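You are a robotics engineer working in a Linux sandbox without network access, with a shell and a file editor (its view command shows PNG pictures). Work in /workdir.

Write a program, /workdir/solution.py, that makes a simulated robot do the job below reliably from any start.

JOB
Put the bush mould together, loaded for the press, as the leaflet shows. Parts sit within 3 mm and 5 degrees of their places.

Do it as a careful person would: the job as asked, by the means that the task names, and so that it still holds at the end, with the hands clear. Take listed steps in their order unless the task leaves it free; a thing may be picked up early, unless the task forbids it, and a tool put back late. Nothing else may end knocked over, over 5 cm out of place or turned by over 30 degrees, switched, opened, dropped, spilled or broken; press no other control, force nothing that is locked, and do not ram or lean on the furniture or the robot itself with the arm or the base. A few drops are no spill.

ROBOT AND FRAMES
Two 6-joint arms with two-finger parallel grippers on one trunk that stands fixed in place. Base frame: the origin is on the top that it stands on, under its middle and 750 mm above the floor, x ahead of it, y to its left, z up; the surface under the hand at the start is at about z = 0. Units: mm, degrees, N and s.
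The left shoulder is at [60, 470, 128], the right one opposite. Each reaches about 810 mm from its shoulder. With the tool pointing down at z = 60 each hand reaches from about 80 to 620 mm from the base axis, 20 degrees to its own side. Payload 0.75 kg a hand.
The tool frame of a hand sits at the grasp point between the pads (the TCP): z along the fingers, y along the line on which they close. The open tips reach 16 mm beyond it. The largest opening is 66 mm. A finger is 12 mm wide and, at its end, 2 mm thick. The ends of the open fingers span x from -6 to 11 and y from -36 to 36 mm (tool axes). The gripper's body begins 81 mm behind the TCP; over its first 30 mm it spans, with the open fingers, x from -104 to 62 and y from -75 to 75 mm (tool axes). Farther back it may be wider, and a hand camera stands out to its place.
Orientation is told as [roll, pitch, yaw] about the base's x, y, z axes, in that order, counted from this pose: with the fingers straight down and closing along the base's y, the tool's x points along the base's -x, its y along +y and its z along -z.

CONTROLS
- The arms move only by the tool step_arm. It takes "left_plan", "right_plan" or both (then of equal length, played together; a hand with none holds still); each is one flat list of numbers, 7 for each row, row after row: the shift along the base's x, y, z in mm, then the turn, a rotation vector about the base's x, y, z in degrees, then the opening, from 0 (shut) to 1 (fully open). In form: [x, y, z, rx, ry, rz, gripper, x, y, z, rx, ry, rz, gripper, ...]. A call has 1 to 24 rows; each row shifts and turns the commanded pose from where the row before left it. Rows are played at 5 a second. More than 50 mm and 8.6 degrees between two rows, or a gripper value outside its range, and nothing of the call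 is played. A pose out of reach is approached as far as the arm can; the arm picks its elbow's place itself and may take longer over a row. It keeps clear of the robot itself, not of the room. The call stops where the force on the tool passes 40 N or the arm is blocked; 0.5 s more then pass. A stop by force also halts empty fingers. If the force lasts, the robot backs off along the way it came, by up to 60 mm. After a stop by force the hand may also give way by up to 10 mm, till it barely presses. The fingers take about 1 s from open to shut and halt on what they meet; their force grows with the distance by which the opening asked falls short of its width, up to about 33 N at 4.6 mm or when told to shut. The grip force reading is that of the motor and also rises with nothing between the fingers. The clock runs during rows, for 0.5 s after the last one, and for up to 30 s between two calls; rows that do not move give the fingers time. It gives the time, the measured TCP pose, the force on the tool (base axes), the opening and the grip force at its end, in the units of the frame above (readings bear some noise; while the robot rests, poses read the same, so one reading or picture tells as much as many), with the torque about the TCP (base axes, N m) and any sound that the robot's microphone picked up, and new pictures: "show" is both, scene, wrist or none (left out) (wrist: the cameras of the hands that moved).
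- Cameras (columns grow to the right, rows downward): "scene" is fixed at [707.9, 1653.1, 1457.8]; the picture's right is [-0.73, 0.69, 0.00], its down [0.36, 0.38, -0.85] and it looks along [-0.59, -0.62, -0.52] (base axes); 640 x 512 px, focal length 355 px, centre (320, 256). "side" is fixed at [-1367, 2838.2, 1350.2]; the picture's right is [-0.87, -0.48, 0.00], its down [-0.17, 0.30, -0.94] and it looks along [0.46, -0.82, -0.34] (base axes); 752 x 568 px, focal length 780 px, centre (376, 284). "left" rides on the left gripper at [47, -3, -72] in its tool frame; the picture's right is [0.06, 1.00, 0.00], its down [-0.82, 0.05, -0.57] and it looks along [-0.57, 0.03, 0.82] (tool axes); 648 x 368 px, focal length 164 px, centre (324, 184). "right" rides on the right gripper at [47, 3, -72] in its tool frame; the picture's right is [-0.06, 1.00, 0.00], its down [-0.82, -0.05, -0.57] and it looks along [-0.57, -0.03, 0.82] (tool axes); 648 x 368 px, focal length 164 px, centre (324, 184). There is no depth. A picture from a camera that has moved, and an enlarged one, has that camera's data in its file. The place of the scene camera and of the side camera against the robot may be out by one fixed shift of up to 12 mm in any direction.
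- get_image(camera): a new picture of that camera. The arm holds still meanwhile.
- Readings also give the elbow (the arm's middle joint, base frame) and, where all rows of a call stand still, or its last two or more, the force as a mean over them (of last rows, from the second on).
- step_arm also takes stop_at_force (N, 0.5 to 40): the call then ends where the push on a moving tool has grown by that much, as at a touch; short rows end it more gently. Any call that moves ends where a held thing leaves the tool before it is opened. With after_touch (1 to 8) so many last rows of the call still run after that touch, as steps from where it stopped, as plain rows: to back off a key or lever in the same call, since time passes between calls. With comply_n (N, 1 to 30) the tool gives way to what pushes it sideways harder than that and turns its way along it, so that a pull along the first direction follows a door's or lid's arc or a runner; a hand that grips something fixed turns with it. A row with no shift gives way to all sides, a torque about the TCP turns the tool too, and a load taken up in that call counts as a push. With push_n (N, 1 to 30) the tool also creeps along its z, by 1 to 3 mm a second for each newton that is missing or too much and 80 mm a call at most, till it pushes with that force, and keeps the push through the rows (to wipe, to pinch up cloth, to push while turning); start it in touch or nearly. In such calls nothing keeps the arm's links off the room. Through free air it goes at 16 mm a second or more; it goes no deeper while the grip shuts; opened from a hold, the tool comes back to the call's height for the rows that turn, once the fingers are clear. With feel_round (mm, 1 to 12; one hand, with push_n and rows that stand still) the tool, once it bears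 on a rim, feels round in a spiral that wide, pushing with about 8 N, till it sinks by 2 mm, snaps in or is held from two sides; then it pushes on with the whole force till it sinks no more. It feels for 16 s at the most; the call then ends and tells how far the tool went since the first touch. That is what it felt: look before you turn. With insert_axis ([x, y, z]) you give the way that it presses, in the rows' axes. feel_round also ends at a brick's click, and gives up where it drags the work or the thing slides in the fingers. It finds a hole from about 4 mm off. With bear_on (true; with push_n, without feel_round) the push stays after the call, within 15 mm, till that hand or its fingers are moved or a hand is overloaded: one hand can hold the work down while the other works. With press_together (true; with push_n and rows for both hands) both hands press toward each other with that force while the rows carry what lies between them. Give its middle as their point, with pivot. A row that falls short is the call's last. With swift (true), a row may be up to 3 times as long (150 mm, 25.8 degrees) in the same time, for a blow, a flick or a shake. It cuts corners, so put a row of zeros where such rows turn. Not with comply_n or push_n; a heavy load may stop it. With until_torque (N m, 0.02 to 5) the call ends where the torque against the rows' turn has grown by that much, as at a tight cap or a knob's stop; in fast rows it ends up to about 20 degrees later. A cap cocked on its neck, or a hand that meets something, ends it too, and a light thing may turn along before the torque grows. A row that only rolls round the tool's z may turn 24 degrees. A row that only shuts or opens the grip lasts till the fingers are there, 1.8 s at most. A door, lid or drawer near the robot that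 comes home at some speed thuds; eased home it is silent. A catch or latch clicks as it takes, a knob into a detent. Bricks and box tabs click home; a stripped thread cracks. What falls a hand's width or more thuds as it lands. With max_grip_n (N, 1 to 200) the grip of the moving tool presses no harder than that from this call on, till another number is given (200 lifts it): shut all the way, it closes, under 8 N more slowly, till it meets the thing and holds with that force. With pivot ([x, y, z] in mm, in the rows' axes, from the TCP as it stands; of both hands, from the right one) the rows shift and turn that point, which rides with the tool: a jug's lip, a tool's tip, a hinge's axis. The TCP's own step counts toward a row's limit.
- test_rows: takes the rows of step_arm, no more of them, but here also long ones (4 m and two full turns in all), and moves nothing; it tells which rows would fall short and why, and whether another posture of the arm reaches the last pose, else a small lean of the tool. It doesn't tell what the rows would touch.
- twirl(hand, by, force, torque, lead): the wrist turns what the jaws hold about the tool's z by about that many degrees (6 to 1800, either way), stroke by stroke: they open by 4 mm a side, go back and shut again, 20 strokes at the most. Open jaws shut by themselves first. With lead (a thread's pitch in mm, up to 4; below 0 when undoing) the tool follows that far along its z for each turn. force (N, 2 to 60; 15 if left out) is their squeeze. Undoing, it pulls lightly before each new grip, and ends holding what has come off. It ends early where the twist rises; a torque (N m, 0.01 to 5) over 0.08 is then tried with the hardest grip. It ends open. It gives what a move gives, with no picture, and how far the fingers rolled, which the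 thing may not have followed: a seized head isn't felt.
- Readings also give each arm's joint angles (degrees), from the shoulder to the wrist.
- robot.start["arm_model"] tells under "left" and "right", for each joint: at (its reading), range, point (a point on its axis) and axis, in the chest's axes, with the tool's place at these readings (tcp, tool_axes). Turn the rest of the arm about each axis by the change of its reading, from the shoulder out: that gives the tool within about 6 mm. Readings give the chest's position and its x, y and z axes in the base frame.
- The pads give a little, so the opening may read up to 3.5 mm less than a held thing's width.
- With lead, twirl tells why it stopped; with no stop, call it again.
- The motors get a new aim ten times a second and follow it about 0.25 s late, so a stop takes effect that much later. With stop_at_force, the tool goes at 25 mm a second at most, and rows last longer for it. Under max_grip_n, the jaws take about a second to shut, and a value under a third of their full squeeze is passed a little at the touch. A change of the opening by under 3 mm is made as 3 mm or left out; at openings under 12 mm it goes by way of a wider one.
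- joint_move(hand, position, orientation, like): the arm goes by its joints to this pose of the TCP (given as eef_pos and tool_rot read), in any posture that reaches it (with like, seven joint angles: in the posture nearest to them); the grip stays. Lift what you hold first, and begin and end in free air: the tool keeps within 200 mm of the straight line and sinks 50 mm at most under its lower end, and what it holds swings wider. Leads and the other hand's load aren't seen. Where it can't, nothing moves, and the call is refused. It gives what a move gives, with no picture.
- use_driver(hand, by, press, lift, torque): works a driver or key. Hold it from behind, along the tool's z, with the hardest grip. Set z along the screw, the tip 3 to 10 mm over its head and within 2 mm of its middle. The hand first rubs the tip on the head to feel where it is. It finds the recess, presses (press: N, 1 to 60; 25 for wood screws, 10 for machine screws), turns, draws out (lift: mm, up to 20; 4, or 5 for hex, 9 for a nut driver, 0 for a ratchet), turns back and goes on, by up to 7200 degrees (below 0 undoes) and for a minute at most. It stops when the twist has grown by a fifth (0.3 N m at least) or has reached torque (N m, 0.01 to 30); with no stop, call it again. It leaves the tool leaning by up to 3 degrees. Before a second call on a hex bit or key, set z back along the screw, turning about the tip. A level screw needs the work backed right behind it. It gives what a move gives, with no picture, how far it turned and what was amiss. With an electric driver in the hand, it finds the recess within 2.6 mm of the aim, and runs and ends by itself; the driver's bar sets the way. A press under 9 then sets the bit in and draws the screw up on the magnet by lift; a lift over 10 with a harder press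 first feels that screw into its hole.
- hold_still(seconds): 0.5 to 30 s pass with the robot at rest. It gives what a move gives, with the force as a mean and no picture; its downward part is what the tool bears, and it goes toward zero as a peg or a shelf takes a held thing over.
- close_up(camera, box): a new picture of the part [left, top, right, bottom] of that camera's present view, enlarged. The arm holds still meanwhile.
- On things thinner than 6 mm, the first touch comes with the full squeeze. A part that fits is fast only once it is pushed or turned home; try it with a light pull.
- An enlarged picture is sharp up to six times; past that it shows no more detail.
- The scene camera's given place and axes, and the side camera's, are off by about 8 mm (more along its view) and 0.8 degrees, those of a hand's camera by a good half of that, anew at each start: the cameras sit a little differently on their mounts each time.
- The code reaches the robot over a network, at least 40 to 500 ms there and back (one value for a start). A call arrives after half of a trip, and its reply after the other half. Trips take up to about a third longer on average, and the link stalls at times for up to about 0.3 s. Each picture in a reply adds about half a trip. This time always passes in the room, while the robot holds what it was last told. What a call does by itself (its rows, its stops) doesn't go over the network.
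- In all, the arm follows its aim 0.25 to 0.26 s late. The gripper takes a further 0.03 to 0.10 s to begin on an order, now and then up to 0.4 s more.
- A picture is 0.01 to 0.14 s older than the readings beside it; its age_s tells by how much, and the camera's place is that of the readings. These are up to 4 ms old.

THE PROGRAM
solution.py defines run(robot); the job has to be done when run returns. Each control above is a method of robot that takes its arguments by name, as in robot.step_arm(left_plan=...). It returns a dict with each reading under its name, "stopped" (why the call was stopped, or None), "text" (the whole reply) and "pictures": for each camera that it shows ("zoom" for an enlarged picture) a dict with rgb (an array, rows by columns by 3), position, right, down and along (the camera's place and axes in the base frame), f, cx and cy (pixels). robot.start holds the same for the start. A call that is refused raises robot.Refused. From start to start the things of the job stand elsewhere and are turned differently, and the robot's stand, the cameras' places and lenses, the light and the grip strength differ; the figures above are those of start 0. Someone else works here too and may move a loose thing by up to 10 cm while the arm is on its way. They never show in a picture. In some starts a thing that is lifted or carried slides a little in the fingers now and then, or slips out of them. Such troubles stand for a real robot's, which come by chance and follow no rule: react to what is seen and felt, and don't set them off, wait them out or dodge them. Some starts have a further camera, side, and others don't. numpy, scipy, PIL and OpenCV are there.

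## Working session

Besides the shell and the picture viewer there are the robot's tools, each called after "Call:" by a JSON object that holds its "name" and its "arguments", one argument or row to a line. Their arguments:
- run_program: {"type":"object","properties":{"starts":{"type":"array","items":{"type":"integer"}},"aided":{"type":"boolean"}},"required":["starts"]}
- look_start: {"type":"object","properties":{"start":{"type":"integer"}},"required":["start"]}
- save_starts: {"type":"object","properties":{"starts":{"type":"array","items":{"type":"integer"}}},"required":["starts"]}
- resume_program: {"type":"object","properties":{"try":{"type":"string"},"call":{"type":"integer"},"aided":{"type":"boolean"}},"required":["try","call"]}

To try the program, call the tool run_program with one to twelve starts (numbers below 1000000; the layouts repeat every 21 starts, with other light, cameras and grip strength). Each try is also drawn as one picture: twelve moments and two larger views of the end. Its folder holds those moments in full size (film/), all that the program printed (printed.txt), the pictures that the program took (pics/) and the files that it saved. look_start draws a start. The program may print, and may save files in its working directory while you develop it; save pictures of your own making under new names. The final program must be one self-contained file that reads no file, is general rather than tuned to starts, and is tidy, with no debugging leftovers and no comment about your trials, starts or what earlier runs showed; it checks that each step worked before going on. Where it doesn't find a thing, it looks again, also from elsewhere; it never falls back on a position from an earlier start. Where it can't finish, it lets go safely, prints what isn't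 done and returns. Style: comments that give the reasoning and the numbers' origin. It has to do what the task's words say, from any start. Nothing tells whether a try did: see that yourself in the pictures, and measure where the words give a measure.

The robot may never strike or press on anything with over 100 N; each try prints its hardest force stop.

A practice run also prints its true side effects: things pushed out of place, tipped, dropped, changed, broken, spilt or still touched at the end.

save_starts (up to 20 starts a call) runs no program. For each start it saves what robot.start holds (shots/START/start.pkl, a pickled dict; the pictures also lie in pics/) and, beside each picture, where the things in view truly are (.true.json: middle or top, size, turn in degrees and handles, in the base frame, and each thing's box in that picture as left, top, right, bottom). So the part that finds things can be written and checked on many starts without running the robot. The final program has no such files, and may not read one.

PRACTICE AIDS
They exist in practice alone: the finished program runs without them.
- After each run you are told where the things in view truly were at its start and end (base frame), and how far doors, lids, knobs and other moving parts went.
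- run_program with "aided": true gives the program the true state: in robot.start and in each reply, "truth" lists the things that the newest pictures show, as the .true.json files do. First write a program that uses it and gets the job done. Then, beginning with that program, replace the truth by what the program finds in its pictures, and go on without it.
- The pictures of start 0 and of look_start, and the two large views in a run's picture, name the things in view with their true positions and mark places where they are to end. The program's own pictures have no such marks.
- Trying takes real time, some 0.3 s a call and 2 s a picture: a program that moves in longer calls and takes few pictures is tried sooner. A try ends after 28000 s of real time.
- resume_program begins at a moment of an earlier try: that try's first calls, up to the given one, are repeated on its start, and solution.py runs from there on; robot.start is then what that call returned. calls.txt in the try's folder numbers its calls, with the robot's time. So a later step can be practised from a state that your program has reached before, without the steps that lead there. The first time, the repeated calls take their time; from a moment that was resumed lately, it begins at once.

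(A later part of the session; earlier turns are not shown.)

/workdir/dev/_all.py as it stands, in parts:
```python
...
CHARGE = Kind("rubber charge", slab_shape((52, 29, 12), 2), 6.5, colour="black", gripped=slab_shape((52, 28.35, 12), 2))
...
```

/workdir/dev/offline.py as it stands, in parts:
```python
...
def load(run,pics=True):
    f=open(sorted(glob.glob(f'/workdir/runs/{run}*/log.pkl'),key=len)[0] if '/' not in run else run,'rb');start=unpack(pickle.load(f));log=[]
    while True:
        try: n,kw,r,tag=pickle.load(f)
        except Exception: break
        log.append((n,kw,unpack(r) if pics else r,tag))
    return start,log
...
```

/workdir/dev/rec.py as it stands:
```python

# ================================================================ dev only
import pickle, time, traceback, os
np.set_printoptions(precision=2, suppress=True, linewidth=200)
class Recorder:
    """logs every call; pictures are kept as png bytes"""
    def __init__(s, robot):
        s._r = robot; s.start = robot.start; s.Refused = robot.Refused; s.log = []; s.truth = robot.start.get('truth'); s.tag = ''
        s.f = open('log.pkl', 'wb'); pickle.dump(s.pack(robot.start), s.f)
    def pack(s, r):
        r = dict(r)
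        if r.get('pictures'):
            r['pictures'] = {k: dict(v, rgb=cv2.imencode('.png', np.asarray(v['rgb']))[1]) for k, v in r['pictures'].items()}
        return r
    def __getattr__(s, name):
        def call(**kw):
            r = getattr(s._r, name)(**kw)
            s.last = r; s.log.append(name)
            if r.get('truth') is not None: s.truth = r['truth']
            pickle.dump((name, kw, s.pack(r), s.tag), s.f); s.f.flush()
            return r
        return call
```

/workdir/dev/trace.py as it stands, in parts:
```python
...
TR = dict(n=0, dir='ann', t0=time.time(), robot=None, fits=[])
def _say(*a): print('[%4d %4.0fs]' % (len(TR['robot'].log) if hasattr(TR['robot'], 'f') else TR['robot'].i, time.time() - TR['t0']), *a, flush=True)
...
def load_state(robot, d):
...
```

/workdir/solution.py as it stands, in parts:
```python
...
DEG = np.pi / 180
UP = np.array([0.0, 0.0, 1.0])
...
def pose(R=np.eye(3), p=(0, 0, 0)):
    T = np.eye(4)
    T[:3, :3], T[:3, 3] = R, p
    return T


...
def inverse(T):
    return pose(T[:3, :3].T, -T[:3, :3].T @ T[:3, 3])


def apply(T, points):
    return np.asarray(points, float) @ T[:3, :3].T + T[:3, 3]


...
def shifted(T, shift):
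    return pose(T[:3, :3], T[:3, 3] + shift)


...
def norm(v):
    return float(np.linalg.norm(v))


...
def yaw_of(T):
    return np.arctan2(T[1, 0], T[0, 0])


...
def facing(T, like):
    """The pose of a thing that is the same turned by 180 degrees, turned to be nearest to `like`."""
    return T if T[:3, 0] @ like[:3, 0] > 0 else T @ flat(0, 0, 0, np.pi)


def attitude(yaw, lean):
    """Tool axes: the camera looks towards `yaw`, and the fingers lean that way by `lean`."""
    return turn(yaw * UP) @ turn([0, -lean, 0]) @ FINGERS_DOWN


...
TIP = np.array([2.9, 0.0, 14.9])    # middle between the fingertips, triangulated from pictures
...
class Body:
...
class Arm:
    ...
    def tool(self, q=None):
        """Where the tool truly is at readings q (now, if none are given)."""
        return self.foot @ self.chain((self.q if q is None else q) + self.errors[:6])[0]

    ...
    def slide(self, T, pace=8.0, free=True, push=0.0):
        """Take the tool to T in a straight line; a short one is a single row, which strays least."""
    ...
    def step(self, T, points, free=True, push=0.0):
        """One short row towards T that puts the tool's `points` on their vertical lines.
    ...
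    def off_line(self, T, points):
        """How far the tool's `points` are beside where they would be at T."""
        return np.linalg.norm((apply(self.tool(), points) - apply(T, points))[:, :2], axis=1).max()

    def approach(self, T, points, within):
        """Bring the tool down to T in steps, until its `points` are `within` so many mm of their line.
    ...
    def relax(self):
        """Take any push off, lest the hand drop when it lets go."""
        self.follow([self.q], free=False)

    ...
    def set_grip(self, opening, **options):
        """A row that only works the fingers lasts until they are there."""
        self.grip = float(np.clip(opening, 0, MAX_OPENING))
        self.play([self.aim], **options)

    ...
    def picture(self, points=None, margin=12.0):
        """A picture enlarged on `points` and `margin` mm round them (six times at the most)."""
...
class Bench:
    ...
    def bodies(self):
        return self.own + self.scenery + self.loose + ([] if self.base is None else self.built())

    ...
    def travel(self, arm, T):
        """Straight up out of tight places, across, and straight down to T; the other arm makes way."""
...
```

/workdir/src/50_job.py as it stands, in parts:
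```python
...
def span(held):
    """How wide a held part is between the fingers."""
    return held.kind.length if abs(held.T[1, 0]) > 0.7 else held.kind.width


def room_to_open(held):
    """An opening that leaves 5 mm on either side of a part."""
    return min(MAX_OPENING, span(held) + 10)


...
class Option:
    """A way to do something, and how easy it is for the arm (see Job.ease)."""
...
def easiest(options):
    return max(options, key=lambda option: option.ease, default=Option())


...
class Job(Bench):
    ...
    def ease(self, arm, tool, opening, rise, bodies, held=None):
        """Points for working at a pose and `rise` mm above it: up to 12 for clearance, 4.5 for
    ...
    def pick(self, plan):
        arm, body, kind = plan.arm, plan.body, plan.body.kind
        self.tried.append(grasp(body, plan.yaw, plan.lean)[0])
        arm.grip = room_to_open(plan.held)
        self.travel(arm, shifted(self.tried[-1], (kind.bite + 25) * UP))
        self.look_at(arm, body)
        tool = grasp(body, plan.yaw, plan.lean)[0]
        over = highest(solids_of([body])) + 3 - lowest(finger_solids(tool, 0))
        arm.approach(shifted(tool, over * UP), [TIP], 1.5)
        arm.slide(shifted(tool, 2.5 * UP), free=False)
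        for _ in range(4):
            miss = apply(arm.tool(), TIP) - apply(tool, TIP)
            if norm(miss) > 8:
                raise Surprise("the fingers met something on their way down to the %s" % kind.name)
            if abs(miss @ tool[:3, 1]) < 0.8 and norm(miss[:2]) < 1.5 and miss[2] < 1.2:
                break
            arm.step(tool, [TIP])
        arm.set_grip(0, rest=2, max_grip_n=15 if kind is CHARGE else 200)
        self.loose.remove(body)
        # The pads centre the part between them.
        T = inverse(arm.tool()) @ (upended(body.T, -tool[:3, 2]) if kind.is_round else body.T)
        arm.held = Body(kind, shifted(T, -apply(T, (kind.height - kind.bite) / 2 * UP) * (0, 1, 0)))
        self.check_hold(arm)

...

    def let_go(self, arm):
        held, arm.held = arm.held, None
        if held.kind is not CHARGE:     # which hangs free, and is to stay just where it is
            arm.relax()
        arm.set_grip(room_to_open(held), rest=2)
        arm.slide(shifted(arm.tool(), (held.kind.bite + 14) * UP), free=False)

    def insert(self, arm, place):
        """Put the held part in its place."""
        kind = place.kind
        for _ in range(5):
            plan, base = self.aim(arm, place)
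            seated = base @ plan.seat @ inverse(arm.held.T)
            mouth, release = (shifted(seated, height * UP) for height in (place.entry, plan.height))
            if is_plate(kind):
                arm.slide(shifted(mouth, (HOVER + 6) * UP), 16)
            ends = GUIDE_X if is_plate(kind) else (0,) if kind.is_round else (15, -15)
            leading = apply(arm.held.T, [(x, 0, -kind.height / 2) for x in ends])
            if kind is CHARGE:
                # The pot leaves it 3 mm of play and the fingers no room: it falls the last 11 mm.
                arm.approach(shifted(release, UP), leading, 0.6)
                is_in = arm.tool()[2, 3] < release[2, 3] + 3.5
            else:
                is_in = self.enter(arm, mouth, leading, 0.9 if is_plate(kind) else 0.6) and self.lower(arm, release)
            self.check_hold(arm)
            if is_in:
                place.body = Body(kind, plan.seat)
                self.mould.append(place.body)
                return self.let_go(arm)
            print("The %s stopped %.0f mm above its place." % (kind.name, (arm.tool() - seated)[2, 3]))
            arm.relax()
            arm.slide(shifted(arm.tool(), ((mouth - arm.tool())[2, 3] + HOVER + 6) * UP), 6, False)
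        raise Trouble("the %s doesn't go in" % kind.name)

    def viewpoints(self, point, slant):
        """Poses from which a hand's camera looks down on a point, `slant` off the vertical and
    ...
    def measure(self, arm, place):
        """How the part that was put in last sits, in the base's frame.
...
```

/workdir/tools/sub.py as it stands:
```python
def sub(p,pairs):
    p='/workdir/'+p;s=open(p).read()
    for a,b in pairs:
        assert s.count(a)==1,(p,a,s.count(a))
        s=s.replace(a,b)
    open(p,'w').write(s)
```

View /tmp/v.png

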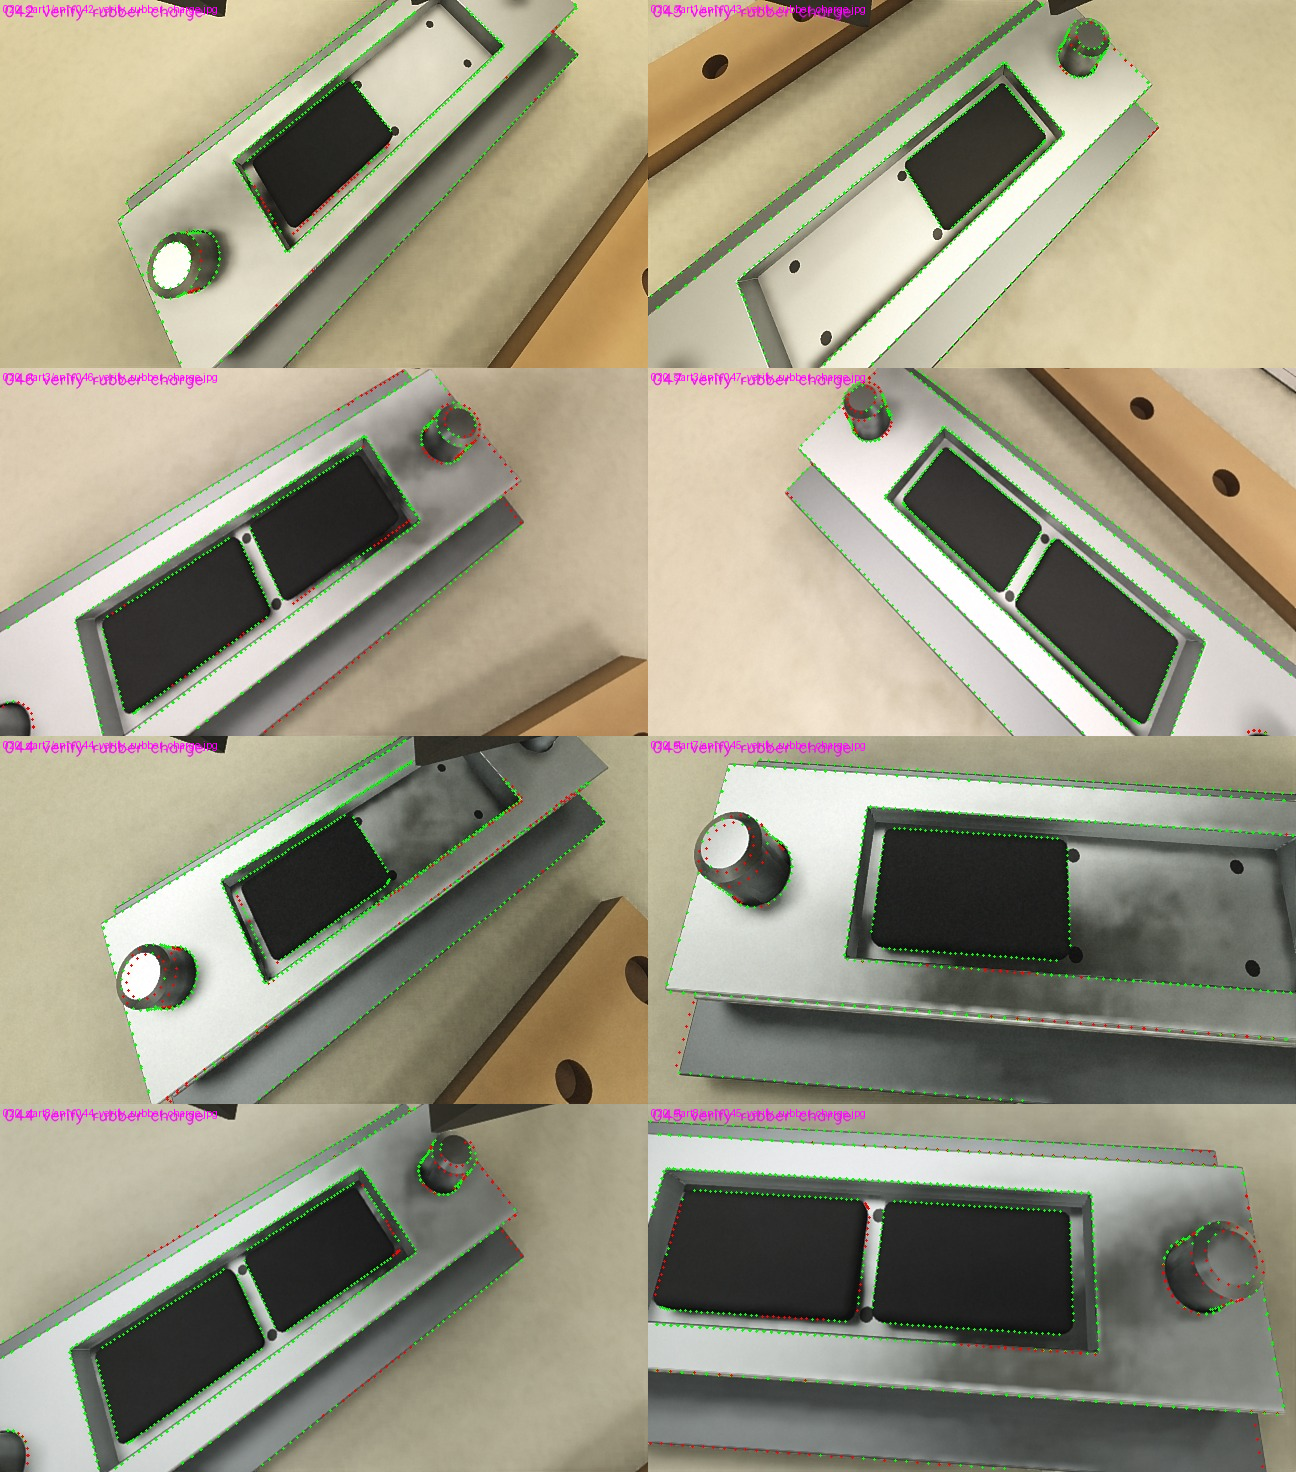

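```bash
cd /workdir; for s in 12 2 3; do echo == $s; grep -B24 -A14 -E '^The .* stopped' runs/020_start$s/printed.txt | cut -c1-150; done
```

```text
== 12
[ 105  278s]   aim: base [-0.  0.  0.] deg [-0.5 -0.6 -0.1] mm #4 merits 0.62/102 0.83/114 0.82/114 [ 69.  45.  42.  -1.  72. -11.]
[ 107  281s]     step off 1.70 z 106.1 [-0.2  0.6  0. ] deg [ 0.8 -1.4 -5. ] mm F [ 5.5 14.8 -0.2] 
[ 108  283s]     step off 1.04 z 107.2 [ 0.1  0.5 -0. ] deg [ 1.1 -1.1 -0.9] mm F [ 2.6 10.5 -2.6] 
[ 109  284s]     step off 1.09 z 107.8 [0.6 0.6 0.4] deg [-0.1 -0.5 -0.3] mm F [ 1.1  4.6 -3.6] 
[ 110  285s]     step off 1.11 z 108.1 [0.4 0.4 0.1] deg [ 1.3 -1.4  0. ] mm F [ 0.8  1.3 -3.5] 
[ 111  286s]     step off 0.78 z 111.0 [0.7 0.5 0.1] deg [ 0.6 -0.3  2.9] mm F [ 1.4  3.3 -1.9] 
[ 112  287s]     step off 2.39 z 110.9 [1.1 0.4 0.1] deg [1.5 0.6 2.8] mm F [ 3.5 10.  -0.1] 
[ 113  288s]     step off 1.54 z 104.6 [0.5 0.7 0.1] deg [ 0.2 -2.  -3.5] mm F [ 6.1 14.8  0. ] 
[ 114  289s]     step off 1.30 z 105.5 [0.6 0.6 0.5] deg [-0.  -1.7 -2.6] mm F [-0.8 -0.1 -2.8] 
[ 115  290s]     step off 0.59 z 106.3 [0.7 0.6 0.2] deg [ 0.4 -1.4  0.5] mm F [ 0.3 -0.9 -3.3] 
[ 116  291s]     step off 0.97 z 107.3 [1.  0.5 0.1] deg [ 1.  -0.5  4.2] mm F [ 0.2  1.5 -2.8] (0,)
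[ 117  293s]     step off 0.60 z 107.6 [0.9 0.4 0.2] deg [ 1.1 -1.   0. ] mm F [ 4.6  9.  -2.9] 
[ 118  294s]     step off 2.10 z 106.8 [1.3 0.3 0.1] deg [1.4 0.  3.7] mm F [2.9 6.1 0.9] (np.int64(4),)
[ 119  295s]     step off 1.72 z 106.5 [0.5 0.6 0.1] deg [ 0.6 -2.4 -0.5] mm F [ 0.1  0.  -3.5] 
[ 120  296s]     step off 2.22 z 112.6 [1.3 0.3 0.2] deg [1.7 0.  5.7] mm F [-1.7 -3.7 -5.3] 
[ 121  297s]     step off 2.37 z 113.1 [1.3 0.2 0.2] deg [1.7 0.1 5.5] mm F [-1.4 -3.3 -3.8] 
[ 122  298s]     step off 2.44 z 113.4 [1.4 0.2 0.2] deg [1.5 0.2 5.8] mm F [-1.2 -3.3 -4. ] 
[ 123  299s]     step off 2.60 z 113.7 [1.4 0.2 0.2] deg [1.5 0.3 6.1] mm F [ 0.7  1.9 -2. ] 
[ 124  300s]     step off 2.69 z 114.1 [1.4 0.2 0.2] deg [1.7 0.3 6.6] mm F [-0.1  0.4 -1.7] 
[ 125  301s]     step off 2.89 z 114.4 [1.5 0.2 0.2] deg [1.8 0.4 6.8] mm F [ 0.9  3.  -1.4] 
[ 126  302s]     step off 2.83 z 114.1 [1.5 0.2 0.2] deg [1.8 0.3 6.6] mm F [ 4.2 10.  -0.5] 
[ 127  303s]     step off 2.66 z 114.2 [1.5 0.2 0.2] deg [1.7 0.2 6.6] mm F [ 3.5  7.1 -0.1] 
[ 128  304s]     step off 2.67 z 114.3 [1.5 0.2 0.2] deg [1.7 0.2 6.7] mm F [ 2.2  6.2 -0.9] 
[ 128  304s]   enter: False
The guide pin stopped 25 mm above its place.
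[ 131  309s]     travel off [ 0.9 -0.5 -0.2] deg [-1.3  1.6  8.9] mm
[ 132  310s]   in hand [ 0.1 -0.1 -0.1] deg [-0.2 -0.1  0.2] mm
[ 132  310s]   aim: base [-0.  -0.   0.1] deg [-0.3 -0.7 -0. ] mm #5 merits 0.66/102 0.83/118 0.82/118 [ 69.  44.  42.  -1.  72. -10.]
[ 134  313s]     step off 0.48 z 111.5 [-0.2 -0.   0.1] deg [0.2 0.7 0.1] mm F [0.8 0.4 1.4] 
[ 135  314s]     step off 0.62 z 106.6 [-0.1  0.2 -0.1] deg [ 0.1  0.8 -1.7] mm F [0.5 2.1 1.2] 
[ 136  315s]     step off 2.03 z 105.1 [-0.4  0.5 -0.1] deg [-1.1 -0.3 -3.2] mm F [3.3 6.7 2.3] 
[ 137  316s]     step off 0.73 z 104.1 [-0.1  0.5  0.4] deg [ 1.2 -0.4 -4.3] mm F [ 0.1  1.  -0.1] 
[ 138  317s]     step off 0.65 z 104.0 [-0.1  0.7  0.2] deg [ 1.1 -0.5 -4.4] mm F [-4.4 -8.5 -3.5] 
[ 139  318s]     step off 0.75 z 103.7 [0.2 0.7 0.2] deg [ 1.   0.5 -4.6] mm F [ 0.   0.2 -0.3] 
[ 140  320s]     step off 0.77 z 103.6 [0.3 1.4 0.2] deg [ 1.3 -0.3 -4.8] mm F [ 0.  -0.7 -0.5] 
[ 141  321s]     step off 0.60 z 103.0 [0.2 1.4 0.2] deg [ 1.4 -0.4 -5.4] mm F [2.6 4.8 0.9] 
[ 142  322s]     step off 0.36 z 102.5 [0.3 1.3 0.3] deg [ 1.7 -0.1  2. ] mm F [-0.1  1.5  1.7] (0,)
[ 143  324s]     step off 1.86 z 93.9 [-0.2  1.1  0.4] deg [ 1.  -1.5 -6.1] mm F [-1.8 -2.3 -1.7] (np.int64(4),)
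[ 143  324s]   enter: True
== 2
[ 291  518s]     step off 1.25 z 21.4 [ 0.3  0.4 -0.4] deg [ 0.9 -1.   0.1] mm F [ 0.5 -0.1  2.8] 
[ 292  519s]   picked: opening 55.8 off [ 0.4  0.5 -0.4] deg [-0.9 -0.  -0. ] mm
[ 294  525s]   in hand [0.2 0.  0. ] deg [-0.4  0.  -0.1] mm
[ 294  525s]   aim: base [ 0.  -0.1 -0.1] deg [-0.1  0.   0.3] mm #25 merits 0.72/309 0.70/732 [ 76.  20.  74.  -2.  88. -10.]
[ 297  531s]     step off 0.37 z 121.2 [ 0.1 -0.  -0. ] deg [-0.3  0.   0.1] mm F [ 1.   0.6 -2.5] 
[ 298  532s]     step off 1.05 z 118.4 [ 0.  -0.1  0. ] deg [ 1.  -0.3  0.4] mm F [-0.6  0.8 -2.2] 
[ 299  534s]     step off 2.24 z 115.0 [-0.7  0.6 -0. ] deg [-0.5 -1.9 -3.1] mm F [-1.8 -3.9 -4.8] 
[ 300  536s]     step off 1.01 z 114.6 [-0.2  0.7  0. ] deg [-0.7 -0.2 -3.5] mm F [-1.6 -2.4 -4.7] 
[ 301  537s]     step off 0.96 z 114.5 [-0.2  0.7 -0. ] deg [-0.7 -0.2 -3.6] mm F [-1.2 -2.6 -3.4] 
[ 302  538s]     step off 1.19 z 114.3 [ 0.2  0.8 -0. ] deg [ 1.5 -0.1 -3.8] mm F [-0.2 -1.5 -3. ] 
[ 303  539s]     step off 1.04 z 114.0 [ 0.3  0.9 -0. ] deg [ 1.3 -0.1 -4.1] mm F [-0.1  0.  -3. ] 
[ 304  540s]     step off 1.58 z 113.6 [0.2 1.5 0. ] deg [-1.  -0.1 -4.4] mm F [-2.5 -4.6 -4.9] 
[ 305  542s]     step off 1.83 z 113.1 [0.4 0.8 0.1] deg [1.9 0.5 2. ] mm F [-0.9 -1.  -3.5] (0,)
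[ 306  545s]     step off 1.64 z 109.0 [0.2 0.8 0. ] deg [ 1.8  0.6 -1.7] mm F [ 0.5  0.2 -2.6] (np.int64(4),)
[ 306  545s]   enter: True
[ 307  547s]     slide z 100.8 [ 0.5 -0.2  0.1] deg [1.1 1.7 1.9] mm F [ 0.   1.3 -2.5] (0,)
[ 308  549s]     slide z 94.7 [ 0.5 -0.3  0.1] deg [0.7 1.7 3.8] mm F [-1.2  0.  -1.1] (0,)
[ 309  552s]     slide z 90.9 [ 0.5 -0.3  0.3] deg [0.4 1.1 6.2] mm F [-0.8 -2.   5.2] (0,)
[ 310  555s]     slide z 89.4 [ 0.4 -0.3  0.3] deg [0.4 0.4 8.6] mm F [-2.  -3.5 11.1] (0,)
[ 311  557s]     slide z 87.3 [ 0.3 -0.3  0.3] deg [ 0.5 -1.1  7.8] mm F [-3.7 -6.6 13.1] (4,)
[ 312  560s]     slide z 87.0 [ 0.3 -0.2  0.3] deg [ 0.5 -1.1  9.8] mm F [-3.6 -7.7  9.4] (0,)
[ 313  563s]     slide z 86.5 [ 0.3 -0.2  0.3] deg [ 0.6 -1.3  9.5] mm F [-3.1 -7.5 15.4] (4,)
[ 314  566s]     slide z 85.1 [ 0.2 -0.1  0.2] deg [ 0.6 -2.1  8.6] mm F [-4.6 -9.3 18.7] (8,)
[ 314  566s]   lower: False [ 0.2 -0.1  0.2] deg [ 1.5 -1.9 40. ] mm F [-4.6 -9.3 18.7]
The cavity plate stopped 40 mm above its place.
[ 318  576s]   in hand [-0.  -4.   0.2] deg [ 0.8 -0.  -0.8] mm
[ 318  576s]   aim: base [-0.  -0.  -0.2] deg [ 0.3  0.1 -0. ] mm #26 merits 0.73/307 0.71/731 [ 76.  20.  74.  -2.  88. -10.]
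[ 321  582s]     step off 0.85 z 120.2 [-0.2  0.1  0.2] deg [ 0.5 -0.1  0.4] mm F [ 0.   0.4 -2.4] 
[ 322  583s]     step off 0.53 z 116.4 [-0.3  0.1  0.2] deg [-0.2  0.2 -0.4] mm F [ 0.3  0.2 -2.7] 
[ 323  585s]     step off 0.41 z 108.3 [-0.1 -0.   0.1] deg [-0.2  0.1 -3.5] mm F [ 1.6  2.6 -3.5] (0,)
[ 323  585s]   enter: True
[ 324  589s]     slide z 98.0 [ 0.3 -0.2  0. ] deg [-0.2  0.1 -0.3] mm F [ 0.5  1.9 -2.6] (0,)
[ 325  592s]     slide z 87.6 [ 0.2 -0.2  0.1] deg [ 0.2  0.4 -0.4] mm F [ 0.2  0.5 -1.4] (0,)
[ 326  595s]     slide z 77.0 [ 0.3 -0.2 -0.1] deg [ 0.1  0.4 -0.6] mm F [ 0.4  0.6 -1.9] (0,)
[ 327  598s]     slide z 67.2 [ 0.3 -0.2 -0. ] deg [-0.1  0.2  0.2] mm F [ 0.3  0.8 -2.8] (0,)
[ 328  600s]     slide z 57.1 [ 0.2 -0.2 -0. ] deg [-0.4 -0.1 -0.1] mm F [ 1.   1.6 -1.8] (0,)
[ 329  603s]     slide z 46.9 [ 0.2 -0.1  0. ] deg [-0.1 -0.1 -0.1] mm F [ 1.   0.3 -2.6] (0,)
[ 330  605s]     slide z 45.2 [ 0.3 -0.2  0.2] deg [0.3 0.8 1.5] mm F [-5.6 -9.5 -2.3] (0,)
[ 330  605s]   lower: True [ 0.3 -0.2  0.2] deg [0.2 0.9 1.5] mm F [-5.6 -9.5 -2.3]
== 3
[ 407  901s]     step off 0.54 z 44.8 [-0.2  0.1  0.1] deg [ 0.5 -0.3  0.8] mm F [ 0.5 -0.6  2.6] 
[ 409  904s]     step off 1.04 z 31.8 [-0.1  0.2 -0.1] deg [-0.7  0.7  0.9] mm F [ 0.3 -1.5  2.6] 
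[ 410  906s]   picked: opening 35.0 off [ 0.2 -0.   0. ] deg [-0.8 -0.  -0.7] mm
[ 413  916s]   in hand [-0.  -0.2  0. ] deg [-0.5  0.1  0.3] mm
[ 413  916s]   aim: base [-0.  -0.1  0.1] deg [ 0.8 -1.1 -0.4] mm #35 merits 0.51/332 0.62/310 0.75/84 [ 63.  37.  62.   1.  82. -15.]
[ 415  922s]     step off 0.94 z 79.0 [-0.   0.3  0.1] deg [-0.6  0.6 -3.6] mm F [ 0.9 -2.7  1.4] 
[ 416  923s]     step off 1.58 z 78.8 [ 0.2 -0.1 -0. ] deg [ 0.5  1.4 -0.8] mm F [-1.4  4.2 -0.5] 
[ 417  925s]     step off 0.67 z 78.7 [-0.1  0.3 -0.1] deg [-0.5  0.2 -0.9] mm F [-1.2 -0.8  0.9] 
[ 418  927s]     step off 0.34 z 78.6 [-0.1  0.2  0.2] deg [-0.2  0.2 -1. ] mm F [0.1 0.2 0.1] 
[ 419  929s]     step off 1.77 z 78.1 [-0.6 -0.1  0.2] deg [ 0.9 -1.2  3.5] mm F [ 0.7 -1.3  1.3] (0,)
[ 420  930s]     step off 1.44 z 78.0 [-0.5 -0.1  0.1] deg [ 0.8 -1.  -0.4] mm F [-1.8  3.7 -0.9] 
[ 421  931s]     step off 1.44 z 77.9 [-0.5 -0.1  0.1] deg [ 0.8 -1.  -0.4] mm F [-1.9  2.7 -0.3] 
[ 422  934s]     step off 1.28 z 77.8 [-0.4 -0.1  0.1] deg [ 0.6 -0.9 -0.4] mm F [-1.8  3.9  0. ] 
[ 423  939s]     step off 1.20 z 77.9 [-0.4 -0.   0.1] deg [ 0.6 -0.8 -0.2] mm F [-0.8  2.7  0.3] 
[ 424  944s]     step off 1.20 z 77.9 [-0.4 -0.   0.1] deg [ 0.6 -0.8 -0.3] mm F [-2.   3.1  0.7] 
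[ 425  950s]     step off 1.20 z 77.9 [-0.4 -0.   0.1] deg [ 0.6 -0.8 -0.3] mm F [-0.8  2.2 -0.4] 
[ 426  956s]     step off 1.20 z 77.9 [-0.4 -0.   0.1] deg [ 0.6 -0.8 -0.3] mm F [-1.1  1.6 -0.6] 
[ 427  963s]     step off 1.40 z 77.8 [-0.4 -0.   0.1] deg [ 0.8 -1.  -0.4] mm F [-0.4  1.9  1. ] 
[ 428  968s]     step off 1.37 z 77.8 [-0.4 -0.   0.1] deg [ 0.7 -1.  -0.3] mm F [-1.8  1.4 -1.3] 
[ 429  973s]     step off 1.37 z 77.8 [-0.4 -0.   0.1] deg [ 0.7 -1.  -0.3] mm F [0.3 0.5 1.2] 
[ 430  978s]     step off 1.37 z 77.8 [-0.4 -0.   0.1] deg [ 0.7 -1.  -0.3] mm F [1.4 0.7 1.9] 
[ 431  983s]     step off 1.37 z 77.8 [-0.4 -0.   0.1] deg [ 0.7 -1.  -0.3] mm F [0.  0.  0.9] 
[ 432  989s]     step off 1.41 z 77.8 [-0.4 -0.1  0.1] deg [ 0.7 -1.  -0.3] mm F [ 0.9 -0.6  0.9] 
[ 432  989s]   enter: False
The outer shell stopped 25 mm above its place.
[ 436 1001s]   in hand [-0.  -0.1 -0. ] deg [-0.  0.  0.] mm
[ 436 1002s]   aim: base [-0.  -0.1  0.2] deg [ 0.7 -0.9 -0.3] mm #36 merits 0.51/332 0.62/267 0.77/110 [ 63.  36.  61.   1.  83. -15.]
[ 438 1006s]     step off 1.02 z 82.7 [-0.1  0.1 -0.1] deg [0.8 0.7 0.1] mm F [-0.7 -0.1  2.3] 
[ 439 1008s]     step off 1.07 z 77.6 [0.3 0.5 0.1] deg [ 0.1  0.9 -2.1] mm F [-1.7  5.4 -0.4] 
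[ 440 1009s]     step off 1.07 z 77.4 [0.3 0.6 0.1] deg [-0.2  0.8 -2.3] mm F [-0.3  1.1  1.5] 
[ 441 1012s]     step off 0.35 z 77.2 [-0.   0.3  0.1] deg [ 0.5 -0.1 -2.4] mm F [ 0.  -1.5  0.9] 
[ 442 1017s]     step off 0.30 z 74.2 [-0.1  0.4 -0.3] deg [ 0.3 -0.2 -0.5] mm F [ 1.  -1.5  1.9] (0,)
[ 443 1022s]     step off 0.57 z 71.3 [-0.3  0.3 -0.1] deg [ 0.6 -0.2 -0.4] mm F [ 1.5 -2.3  1.2] (np.int64(0),)
[ 443 1022s]   enter: True
[ 444 1027s]     slide z 65.5 [-0.3 -0.1 -0.1] deg [ 0.2 -0.1  1.1] mm F [-0.1  0.4  2.4] (0,)
[ 444 1027s]   lower: True [-0.3 -0.1 -0.1] deg [ 0.5 -0.2  1.1] mm F [-0.1  0.4  2.4]
[ 449 1052s]   SITS outer shell [ 0.  -0.1  0. ] deg [ 0.3 -0.1  0.3] mm home 0.61 raised 0.60
[ 449 1052s]        #37 merits 0.67/1068 0.77/307 0.61/225
[ 449 1052s] PLAN pot plate 0.0 right from [ 337. -406.] ease 19.4/21.1 lean 0 
```

```bash
cd /workdir; ls runs/020_start2/states; cd dev; python3 - <<'E'
from offline import *
for s in (5,7,12,14,8,1,3,2):
    start,log=load('020_start%d'%s,False)
    out=[]
    for i,(n,kw,r,t) in enumerate(log):
        if n=='step_arm':
            h='left' if 'left_plan' in kw else 'right'
            rows=np.reshape(kw[h+'_plan'],(-1,7))
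            if abs(rows[0,6]*66-39)<.3 and not rows[:,:6].any():
                r2=log[i+1][2]
                out.append((i+1,r[h+'_opening'],r[h+'_contact_force'],r2.get(h+'_opening')))
    print(s,out)
E
```

```text
0041.pkl
0094.pkl
0118.pkl
0144.pkl
0175.pkl
0203.pkl
0227.pkl
0251.pkl
0282.pkl
0335.pkl
0345.pkl
0401.pkl
0423.pkl
0450.pkl
0481.pkl
0509.pkl
0544.pkl
0592.pkl
0617.pkl
0626.pkl
0702.pkl
5 []
7 [(495, 39.3, [0.8, -2.4, 2.9], 39.3), (523, 31.2, [0.3, 0.8, 0.2], 39.3), (526, 39.3, [0.9, -2.1, -3.5], None)]
12 []
14 []
8 [(456, 39.5, [1.1, 0.7, 3.5], 39.5), (475, 39.5, [-0.1, -1.7, 0.4], 39.5)]
1 []
3 []
2 []
```

```bash
cd /workdir/dev; python3 - <<'E'
from offline import *
for s in (5,7,12,14,8,1,3,2):
    start,log=load('020_start%d'%s,False)
    out=[]
    for i,(n,kw,r,t) in enumerate(log):
        if n=='step_arm':
            h='left' if 'left_plan' in kw else 'right'
            rows=np.reshape(kw[h+'_plan'],(-1,7))
            if abs(rows[0,6]*66-38.7)<1 and not rows[:,:6].any():
                r2=log[i+1][2]
                out.append((i+1,round(rows[0,6]*66,1),r[h+'_opening'],r[h+'_contact_force'],r2.get(h+'_opening')))
    print(s,out)
print(CHARGE.width,CHARGE.length,CHARGE.height)
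E
```

```text
5 []
7 [(495, np.float64(39.0), 39.3, [0.8, -2.4, 2.9], 39.3), (523, np.float64(39.0), 31.2, [0.3, 0.8, 0.2], 39.3), (526, np.float64(39.0), 39.3, [0.9, -2.1, -3.5], None)]
12 []
14 []
8 [(456, np.float64(39.0), 39.5, [1.1, 0.7, 3.5], 39.5), (475, np.float64(39.0), 39.5, [-0.1, -1.7, 0.4], 39.5)]
1 []
3 []
2 []
29.0 52.0 12.0
```

```bash
cd /workdir/dev; python3 - <<'E'
from offline import *
for s in (5,7,12,14,8,1,3,2):
    start,log=load('020_start%d'%s,False)
    out=[]
    for i,(n,kw,r,t) in enumerate(log):
        if n=='step_arm':
            h='left' if 'left_plan' in kw else 'right'
            rows=np.reshape(kw[h+'_plan'],(-1,7))
            if abs(rows[0,6]*66-38.7)<1 and np.abs(rows[:,:6]).max()<1e-3:
                r2=log[i+1][2]
                out.append((i+1,r[h+'_opening'],r[h+'_contact_force'],r2.get(h+'_opening')))
    print(s,out)
E
```

```text
5 [(506, 30.7, [0.4, 0.2, 1.0], 31.1), (545, 31.3, [0.0, 1.4, 1.7], 38.6)]
7 [(495, 39.3, [0.8, -2.4, 2.9], 39.3), (523, 31.2, [0.3, 0.8, 0.2], 39.3), (526, 39.3, [0.9, -2.1, -3.5], None)]
12 [(488, 39.1, [1.6, -1.3, 2.2], 39.4), (496, 39.4, [1.4, -0.5, 2.8], None), (511, 39.3, [1.0, 0.6, 1.9], 39.4), (514, 39.4, [1.1, -1.1, -3.2], None)]
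14 [(468, 39.4, [2.1, -1.9, 1.5], 39.4), (496, 39.4, [-1.4, 0.6, 0.3], 39.4)]
8 [(456, 39.5, [1.1, 0.7, 3.5], 39.5), (475, 39.5, [-0.1, -1.7, 0.4], 39.5)]
1 [(457, 39.4, [-2.8, -4.5, -0.4], 39.4), (479, 39.4, [-2.2, 3.3, -1.6], 39.4)]
3 [(497, 31.4, [0.6, 0.3, 1.0], 39.5), (518, 31.4, [1.9, -5.8, 3.6], 39.5)]
2 [(503, 27.8, [-1.2, 1.8, -0.4], 27.6), (586, 38.5, [0.8, -1.2, 2.8], 38.5), (612, 38.7, [-1.4, -1.1, 0.5], 38.7)]
```

```bash
cd /workdir; cat tools/sub.py; cd tools; python3 - <<'E'
from sub import sub
sub('src/50_job.py',[
("""        for _ in range(4):
            miss = apply(arm.tool(), TIP) - apply(tool, TIP)
            if norm(miss) > 8:
""","""        for limit in (14, 9, 8, 8):     # the joints' friction alone may leave the first move 10 mm short
            miss = apply(arm.tool(), TIP) - apply(tool, TIP)
            if norm(miss) > limit:
"""),
("""    def let_go(self, arm):
        held, arm.held = arm.held, None
        if held.kind is not CHARGE:     # which hangs free, and is to stay just where it is
            arm.relax()
        arm.set_grip(room_to_open(held), rest=2)
""","""    def let_go(self, arm, in_pot=False):
        \"\"\"A charge hangs free over the pot, whose walls leave the fingers 1 mm a side to open.\"\"\"
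        held, arm.held = arm.held, None
        if not in_pot:
            arm.relax()
        arm.set_grip(span(held) + 2.2 if in_pot else room_to_open(held), rest=2)
"""),
("""                # The pot leaves it 3 mm of play and the fingers no room: it falls the last 11 mm.
                arm.approach(shifted(release, UP), leading, 0.6)
                is_in = arm.tool()[2, 3] < release[2, 3] + 3.5
""","""                # The pot leaves it 4 mm of play and the fingers no room: it falls the last 11 mm.
                arm.approach(shifted(release, 2.5 * UP), leading, 0.6)
                is_in = -2 < (arm.tool() - release)[2, 3] < 4.5 and arm.off_line(release, leading) < 1
"""),
("""                return self.let_go(arm)
            print("The %s stopped %.0f mm above its place." % (kind.name, (arm.tool() - seated)[2, 3]))
""","""                return self.let_go(arm, kind is CHARGE)
            print("The %s came to rest %.0f mm above its place; aiming again." % (kind.name, (arm.tool() - seated)[2, 3]))
"""),
])
E
cat > /workdir/dev/tail_drag.py <<'E'
def run(robot):
    robot = TR['robot'] = Recorder(robot); TR['t0'] = time.time()
    import base64
    job = load_state(robot, pickle.loads(base64.b64decode(STATES[0])))
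    place = job.to_do[0]
    body = job.loose.pop()
    place.body = Body(CHARGE, facing(place.T, inverse(job.base) @ body.T)); job.mould.append(place.body)
    try:
        for push, extra in ((5, (0, 0, 0)), (5, (0, 2.5, 0)), (8, (0, 0, 0)), (3, (0, 0, 0))):
            o = job.viewpoints((job.base @ place.T)[:3, 3], 8 * DEG)[0]
            job.travel(o.arm, o.tool); m = job.measure(o.arm, place)
            shift = job.base[:3, :3] @ ((place.T - m.T)[:3, 3] * (1, 1, 0) + extra)
            _say('want', shift)
            top = apply(job.base @ m.T, CHARGE.height / 2 * UP)
            opts = []
            for arm in job.arms:
                for yaw in np.arange(4) * 90 * DEG + yaw_of(job.base):
                    R = attitude(yaw, 0); tool = pose(R, top - R @ TIP)
                    opts.append(Option(job.ease(arm, shifted(tool, 2 * UP), 0, 50, job.bodies()), arm=arm, tool=tool))
            o = easiest(opts); arm, tool = o.arm, o.tool
            _say(arm.name, o.ease)
            arm.grip = 0
            job.travel(arm, shifted(tool, 30 * UP))
            arm.approach(shifted(tool, 4 * UP), [TIP], 1.5)
            arm.step(shifted(tool, -1 * UP), [TIP], False, push)
            arm.step(arm.tool(), [TIP], False, push)
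            goal = shifted(arm.tool(), shift)
            for _ in range(4):
                arm.step(shifted(goal, (arm.tool() - goal)[2, 3] * UP), [TIP], False, push)
                if arm.off_line(goal, [TIP]) < 0.6: break
            arm.picture(apply(arm.tool(), TIP)[None], 30)
            arm.slide(shifted(arm.tool(), 25 * UP), free=False)
        o = job.viewpoints((job.base @ place.T)[:3, 3], 8 * DEG)[0]
        job.travel(o.arm, o.tool); m = job.measure(o.arm, place)
    except Exception: print(traceback.format_exc())
E
cd /workdir; (cat src/[0-9]*.py dev/rec.py dev/trace.py; echo "STATES = ['$(base64 -w0 runs/020_start2/states/0509.pkl)']"; cat dev/tail_drag.py) > solution.py; python3 -m py_compile solution.py; grep -n -E '^(508|509|510)\b' runs/020_start2/calls.txt | cut -c1-150
```

```text
def sub(p,pairs):
    p='/workdir/'+p;s=open(p).read()
    for a,b in pairs:
        assert s.count(a)==1,(p,a,s.count(a))
        s=s.replace(a,b)
    open(p,'w').write(s)
508:508 888.3 s step_arm
509:509 888.3 s close_up
510:510 896.4 s step_arm
```

Call:
{"name": "resume_program", "arguments": {
  "try": "020_start2",
  "call": 509,
  "aided": true
}}

```text
start 2: the program ran to its end; ended at 982 s after 58 calls; force stops 0; side effects: none; picture: runs/021_start2/film.png
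truly, at the start (base frame, mm): mould base middle [297.0, -41.0, 12.0], turned -95.0 degrees; guide pin middle [440.0, 102.0, 50.0], turned -91.0 degrees; guide pin middle [436.0, -106.0, 50.0], turned -91.0 degrees; core pin middle [243.0, 169.0, 20.0], turned 121.0 degrees; inner tube middle [165.0, 200.0, 12.0], turned 11.0 degrees; outer shell middle [150.0, -29.0, 12.0], turned 110.0 degrees; core pin middle [218.0, -17.0, 20.0], turned 61.0 degrees; inner tube middle [172.0, 315.0, 12.0], turned 89.0 degrees; outer shell middle [59.0, 184.0, 12.0], turned -143.0 degrees; core pin middle [424.0, -160.0, 20.0], turned 92.0 degrees; inner tube middle [207.0, 81.0, 12.0], turned 15.0 degrees; outer shell middle [439.0, 193.0, 12.0], turned 89.0 degrees; cavity plate middle [171.0, -194.0, 12.0], turned -79.0 degrees; pot plate middle [327.0, -310.0, 10.0], turned -113.0 degrees; rubber charge middle [506.0, 193.0, 6.0], turned -140.0 degrees; rubber charge middle [303.0, 176.0, 6.0], turned -97.0 degrees
truly, at the end (base frame, mm): mould base middle [297.0, -41.0, 12.0], turned -95.0 degrees; guide pin middle [305.0, 45.0, 51.0], turned -108.0 degrees; guide pin middle [290.0, -126.0, 51.0], turned -84.0 degrees; core pin middle [301.0, 6.0, 27.0], turned 89.0 degrees; inner tube middle [297.0, -41.0, 36.0], turned 129.0 degrees; outer shell middle [293.0, -87.0, 36.0], turned 128.0 degrees; core pin middle [297.0, -41.0, 27.0], turned 43.0 degrees; inner tube middle [301.0, 6.0, 36.0], turned 55.0 degrees; outer shell middle [297.0, -41.0, 36.0], turned -120.0 degrees; core pin middle [293.0, -88.0, 27.0], turned 135.0 degrees; inner tube middle [293.0, -87.0, 36.0], turned -152.0 degrees; outer shell middle [301.0, 6.0, 36.0], turned 24.0 degrees; cavity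 plate middle [297.0, -40.0, 36.0], turned -95.0 degrees; pot plate middle [298.0, -40.0, 58.0], turned -95.0 degrees; rubber charge middle [506.0, 193.0, 6.0], turned -140.0 degrees; rubber charge middle [296.0, -68.0, 58.0], turned -95.0 degrees
 72s]     step off 1.71 z 79.5 [ 0.5 -0.5  0.2] deg [-0.9 -1.6  0.1] mm F [-1.7 -3.8 13.5] (5,)
[  25   78s]     step off 1.39 z 79.6 [ 0.6 -0.5  0.1] deg [-0.8 -1.3  0.1] mm F [-2.1 -3.5 12.7] (5,)
[  26   83s]     step off 1.22 z 79.5 [ 0.6 -0.5  0.1] deg [-0.9 -1.1 -0.1] mm F [ 0.1 -0.6 14.3] (5,)
[  30   91s]   SITS rubber charge [ 0.1 -0.  -0.5] deg [-2.   0.5  0.1] mm home 0.71 raised 0.73
[  30   91s]        #2 merits 0.72/412 0.80/244 0.71/101
[  30   91s] want [-0.63 -1.94  0.  ]
[  30   92s] right 19.461651694399812
[  33   96s]     step off 0.64 z 86.8 [ 0. -0. -0.] deg [0.6 0.2 0.8] mm F [0.9 1.4 2.8] 
[  34   97s]     step off 0.50 z 82.9 [-0.  0. -0.] deg [-0.5  0.2 -0. ] mm F [1.6 1.8 1.7] 
[  35  100s]     step off 1.00 z 79.5 [-0.1 -0.2 -0.1] deg [-0.9 -0.6  1.5] mm F [ 0.9  0.  18.6] (8,)
[  36  105s]     step off 0.04 z 79.4 [ 0.  -0.1  0. ] deg [ 0.   0.  -0.1] mm F [ 1.2  2.3 16.2] (8,)
[  37  109s]     step off 1.95 z 79.4 [-0.1 -0.2  0. ] deg [ 0.6  1.9 -0. ] mm F [ 3.8  6.  13.8] (8,)
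[  38  113s]     step off 1.82 z 79.5 [-0.1 -0.2 -0. ] deg [0.5 1.8 0.1] mm F [ 3.2  4.  14.1] (8,)
[  39  118s]     step off 1.76 z 79.5 [-0.1 -0.2 -0. ] deg [ 0.4  1.7 -0. ] mm F [ 1.9  3.7 15.2] (8,)
[  40  122s]     step off 1.47 z 79.4 [-0.2 -0.2 -0. ] deg [ 0.2  1.5 -0.1] mm F [ 1.1  3.6 15. ] (8,)
[  44  130s]   SITS rubber charge [ 0.  -0.  -0.5] deg [-1.4  0.2  0.1] mm home 0.64 raised 0.67
[  44  130s]        #3 merits 0.69/407 0.80/240 0.64/101
[  44  130s] want [-0.32 -1.41  0.  ]
[  44  131s] right 19.731439168603774
[  47  135s]     step off 0.98 z 86.3 [ 0.  0. -0.] deg [1.  0.  0.3] mm F [0.8 1.3 2.8] 
[  48  136s]     step off 0.50 z 83.2 [-0.  0.  0.] deg [-0.2 -0.5  0.2] mm F [0.6 0.3 2.9] 
[  49  139s]     step off 0.36 z 79.5 [ 0.1 -0.1 -0. ] deg [-0.2 -0.3  1.5] mm F [-1.1 -3.6 10.9] (3,)
[  50  143s]     step off 0.06 z 79.5 [ 0. -0.  0.] deg [-0.   0.1  0. ] mm F [-0.6 -1.9 11.4] (3,)
[  51  148s]     step off 1.46 z 79.4 [-0.  -0.1  0. ] deg [ 0.4  1.4 -0.1] mm F [ 3.   3.4 10.9] (3,)
[  52  152s]     step off 1.38 z 79.4 [-0.1 -0.2  0. ] deg [ 0.4  1.3 -0. ] mm F [2.2 3.1 9.6] (3,)
[  53  157s]     step off 1.14 z 79.5 [-0.1 -0.2  0. ] deg [0.3 1.1 0.1] mm F [2.2 3.  9.9] (3,)
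[  54  161s]     step off 1.07 z 79.6 [-0.1 -0.2  0. ] deg [0.2 1.1 0.1] mm F [ 2.3  2.4 10.2] (3,)
[  58  170s]   SITS rubber charge [ 0.  -0.  -0.4] deg [-1.1  0.   0. ] mm home 0.64 raised 0.66
[  58  170s]        #4 merits 0.68/412 0.81/243 0.64/101
```

```bash
cd /workdir; cut -c1-140 runs/021_start2/printed.txt | head -32
```

```text
[   2    2s]   SITS rubber charge [ 0.1 -0.  -0.6] deg [-2.9  0.9  0.1] mm home 0.73 raised 0.75
[   2    3s]        #0 merits 0.70/477 0.81/289 0.73/101
[   2    3s] want [-1.11 -2.84  0.  ]
[   2    3s] right 19.044677261660446
[   5    7s]     step off 0.62 z 84.7 [-0.   0.   0.1] deg [ 0.5 -0.4 -1.2] mm F [-1.1 -0.6  0.5] 
[   6    8s]     step off 0.32 z 82.2 [ 0.2  0.3 -0.2] deg [-0.2  0.1 -0.8] mm F [-0.9 -1.1  1.5] 
[   7   12s]     step off 1.00 z 79.6 [-0.   0.5  0. ] deg [-0.6 -0.7  1.7] mm F [-0.2  0.4 13.2] (5,)
[   8   18s]     step off 0.11 z 79.6 [ 0.1 -0.1  0.1] deg [ 0.1  0.1 -0. ] mm F [ 1.2  4.9 13.6] (5,)
[   9   25s]     step off 1.26 z 79.6 [-0.4  0.2  0.2] deg [ 0.5  1.3 -0. ] mm F [0.6 2.4 7.2] (5,)
[  10   32s]     step off 0.98 z 79.5 [-0.5  0.3  0.1] deg [ 0.4  1.1 -0.1] mm F [1.7 0.8 7.6] (5,)
[  11   37s]     step off 0.81 z 79.6 [-0.5  0.4  0.1] deg [0.3 0.9 0. ] mm F [0.5 1.1 8.4] (5,)
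[  12   42s]     step off 0.69 z 79.5 [-0.5  0.4  0.1] deg [ 0.3  0.8 -0.1] mm F [0.1 0.  9.8] (5,)
[  16   51s]   SITS rubber charge [-5.5  1.4 -0.3] deg [ 2.9  1.  14.7] mm home 0.59 raised 0.65
[  16   51s]        #1 merits 0.68/407 0.82/239 0.65/96
[  16   51s] want [1.74 2.81 0.  ]
[  16   51s] right 21.14565233428169
[  19   55s]     step off 0.14 z 101.2 [ 0.2  0.1 -0. ] deg [-0.1 -0.1  0.6] mm F [1.8 1.  3.2] 
[  20   56s]     step off 0.90 z 97.5 [-0.2 -0.1 -0.1] deg [ 0.5 -0.7 -0.1] mm F [0.3 0.2 3.3] 
[  21   56s]     step off 1.81 z 85.0 [-0.7  0.2  0.3] deg [-1.2 -1.1 -7.6] mm F [0.6 1.3 1.8] (5,)
[  22   59s]     step off 1.30 z 79.5 [-0.5  0.3  0.1] deg [-0.7 -0.9 -5.5] mm F [1.9 2.4 8.1] (5,)
[  23   66s]     step off 2.18 z 79.4 [ 0.4 -0.4  0.2] deg [-1.1 -2.  -0.2] mm F [-0.7 -2.1 15.1] (5,)
[  24   72s]     step off 1.71 z 79.5 [ 0.5 -0.5  0.2] deg [-0.9 -1.6  0.1] mm F [-1.7 -3.8 13.5] (5,)
[  25   78s]     step off 1.39 z 79.6 [ 0.6 -0.5  0.1] deg [-0.8 -1.3  0.1] mm F [-2.1 -3.5 12.7] (5,)
[  26   83s]     step off 1.22 z 79.5 [ 0.6 -0.5  0.1] deg [-0.9 -1.1 -0.1] mm F [ 0.1 -0.6 14.3] (5,)
[  30   91s]   SITS rubber charge [ 0.1 -0.  -0.5] deg [-2.   0.5  0.1] mm home 0.71 raised 0.73
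[  30   91s]        #2 merits 0.72/412 0.80/244 0.71/101
[  30   91s] want [-0.63 -1.94  0.  ]
[  30   92s] right 19.461651694399812
[  33   96s]     step off 0.64 z 86.8 [ 0. -0. -0.] deg [0.6 0.2 0.8] mm F [0.9 1.4 2.8] 
[  34   97s]     step off 0.50 z 82.9 [-0.  0. -0.] deg [-0.5  0.2 -0. ] mm F [1.6 1.8 1.7] 
[  35  100s]     step off 1.00 z 79.5 [-0.1 -0.2 -0.1] deg [-0.9 -0.6  1.5] mm F [ 0.9  0.  18.6] (8,)
[  36  105s]     step off 0.04 z 79.4 [ 0.  -0.1  0. ] deg [ 0.   0.  -0.1] mm F [ 1.2  2.3 16.2] (8,)
```

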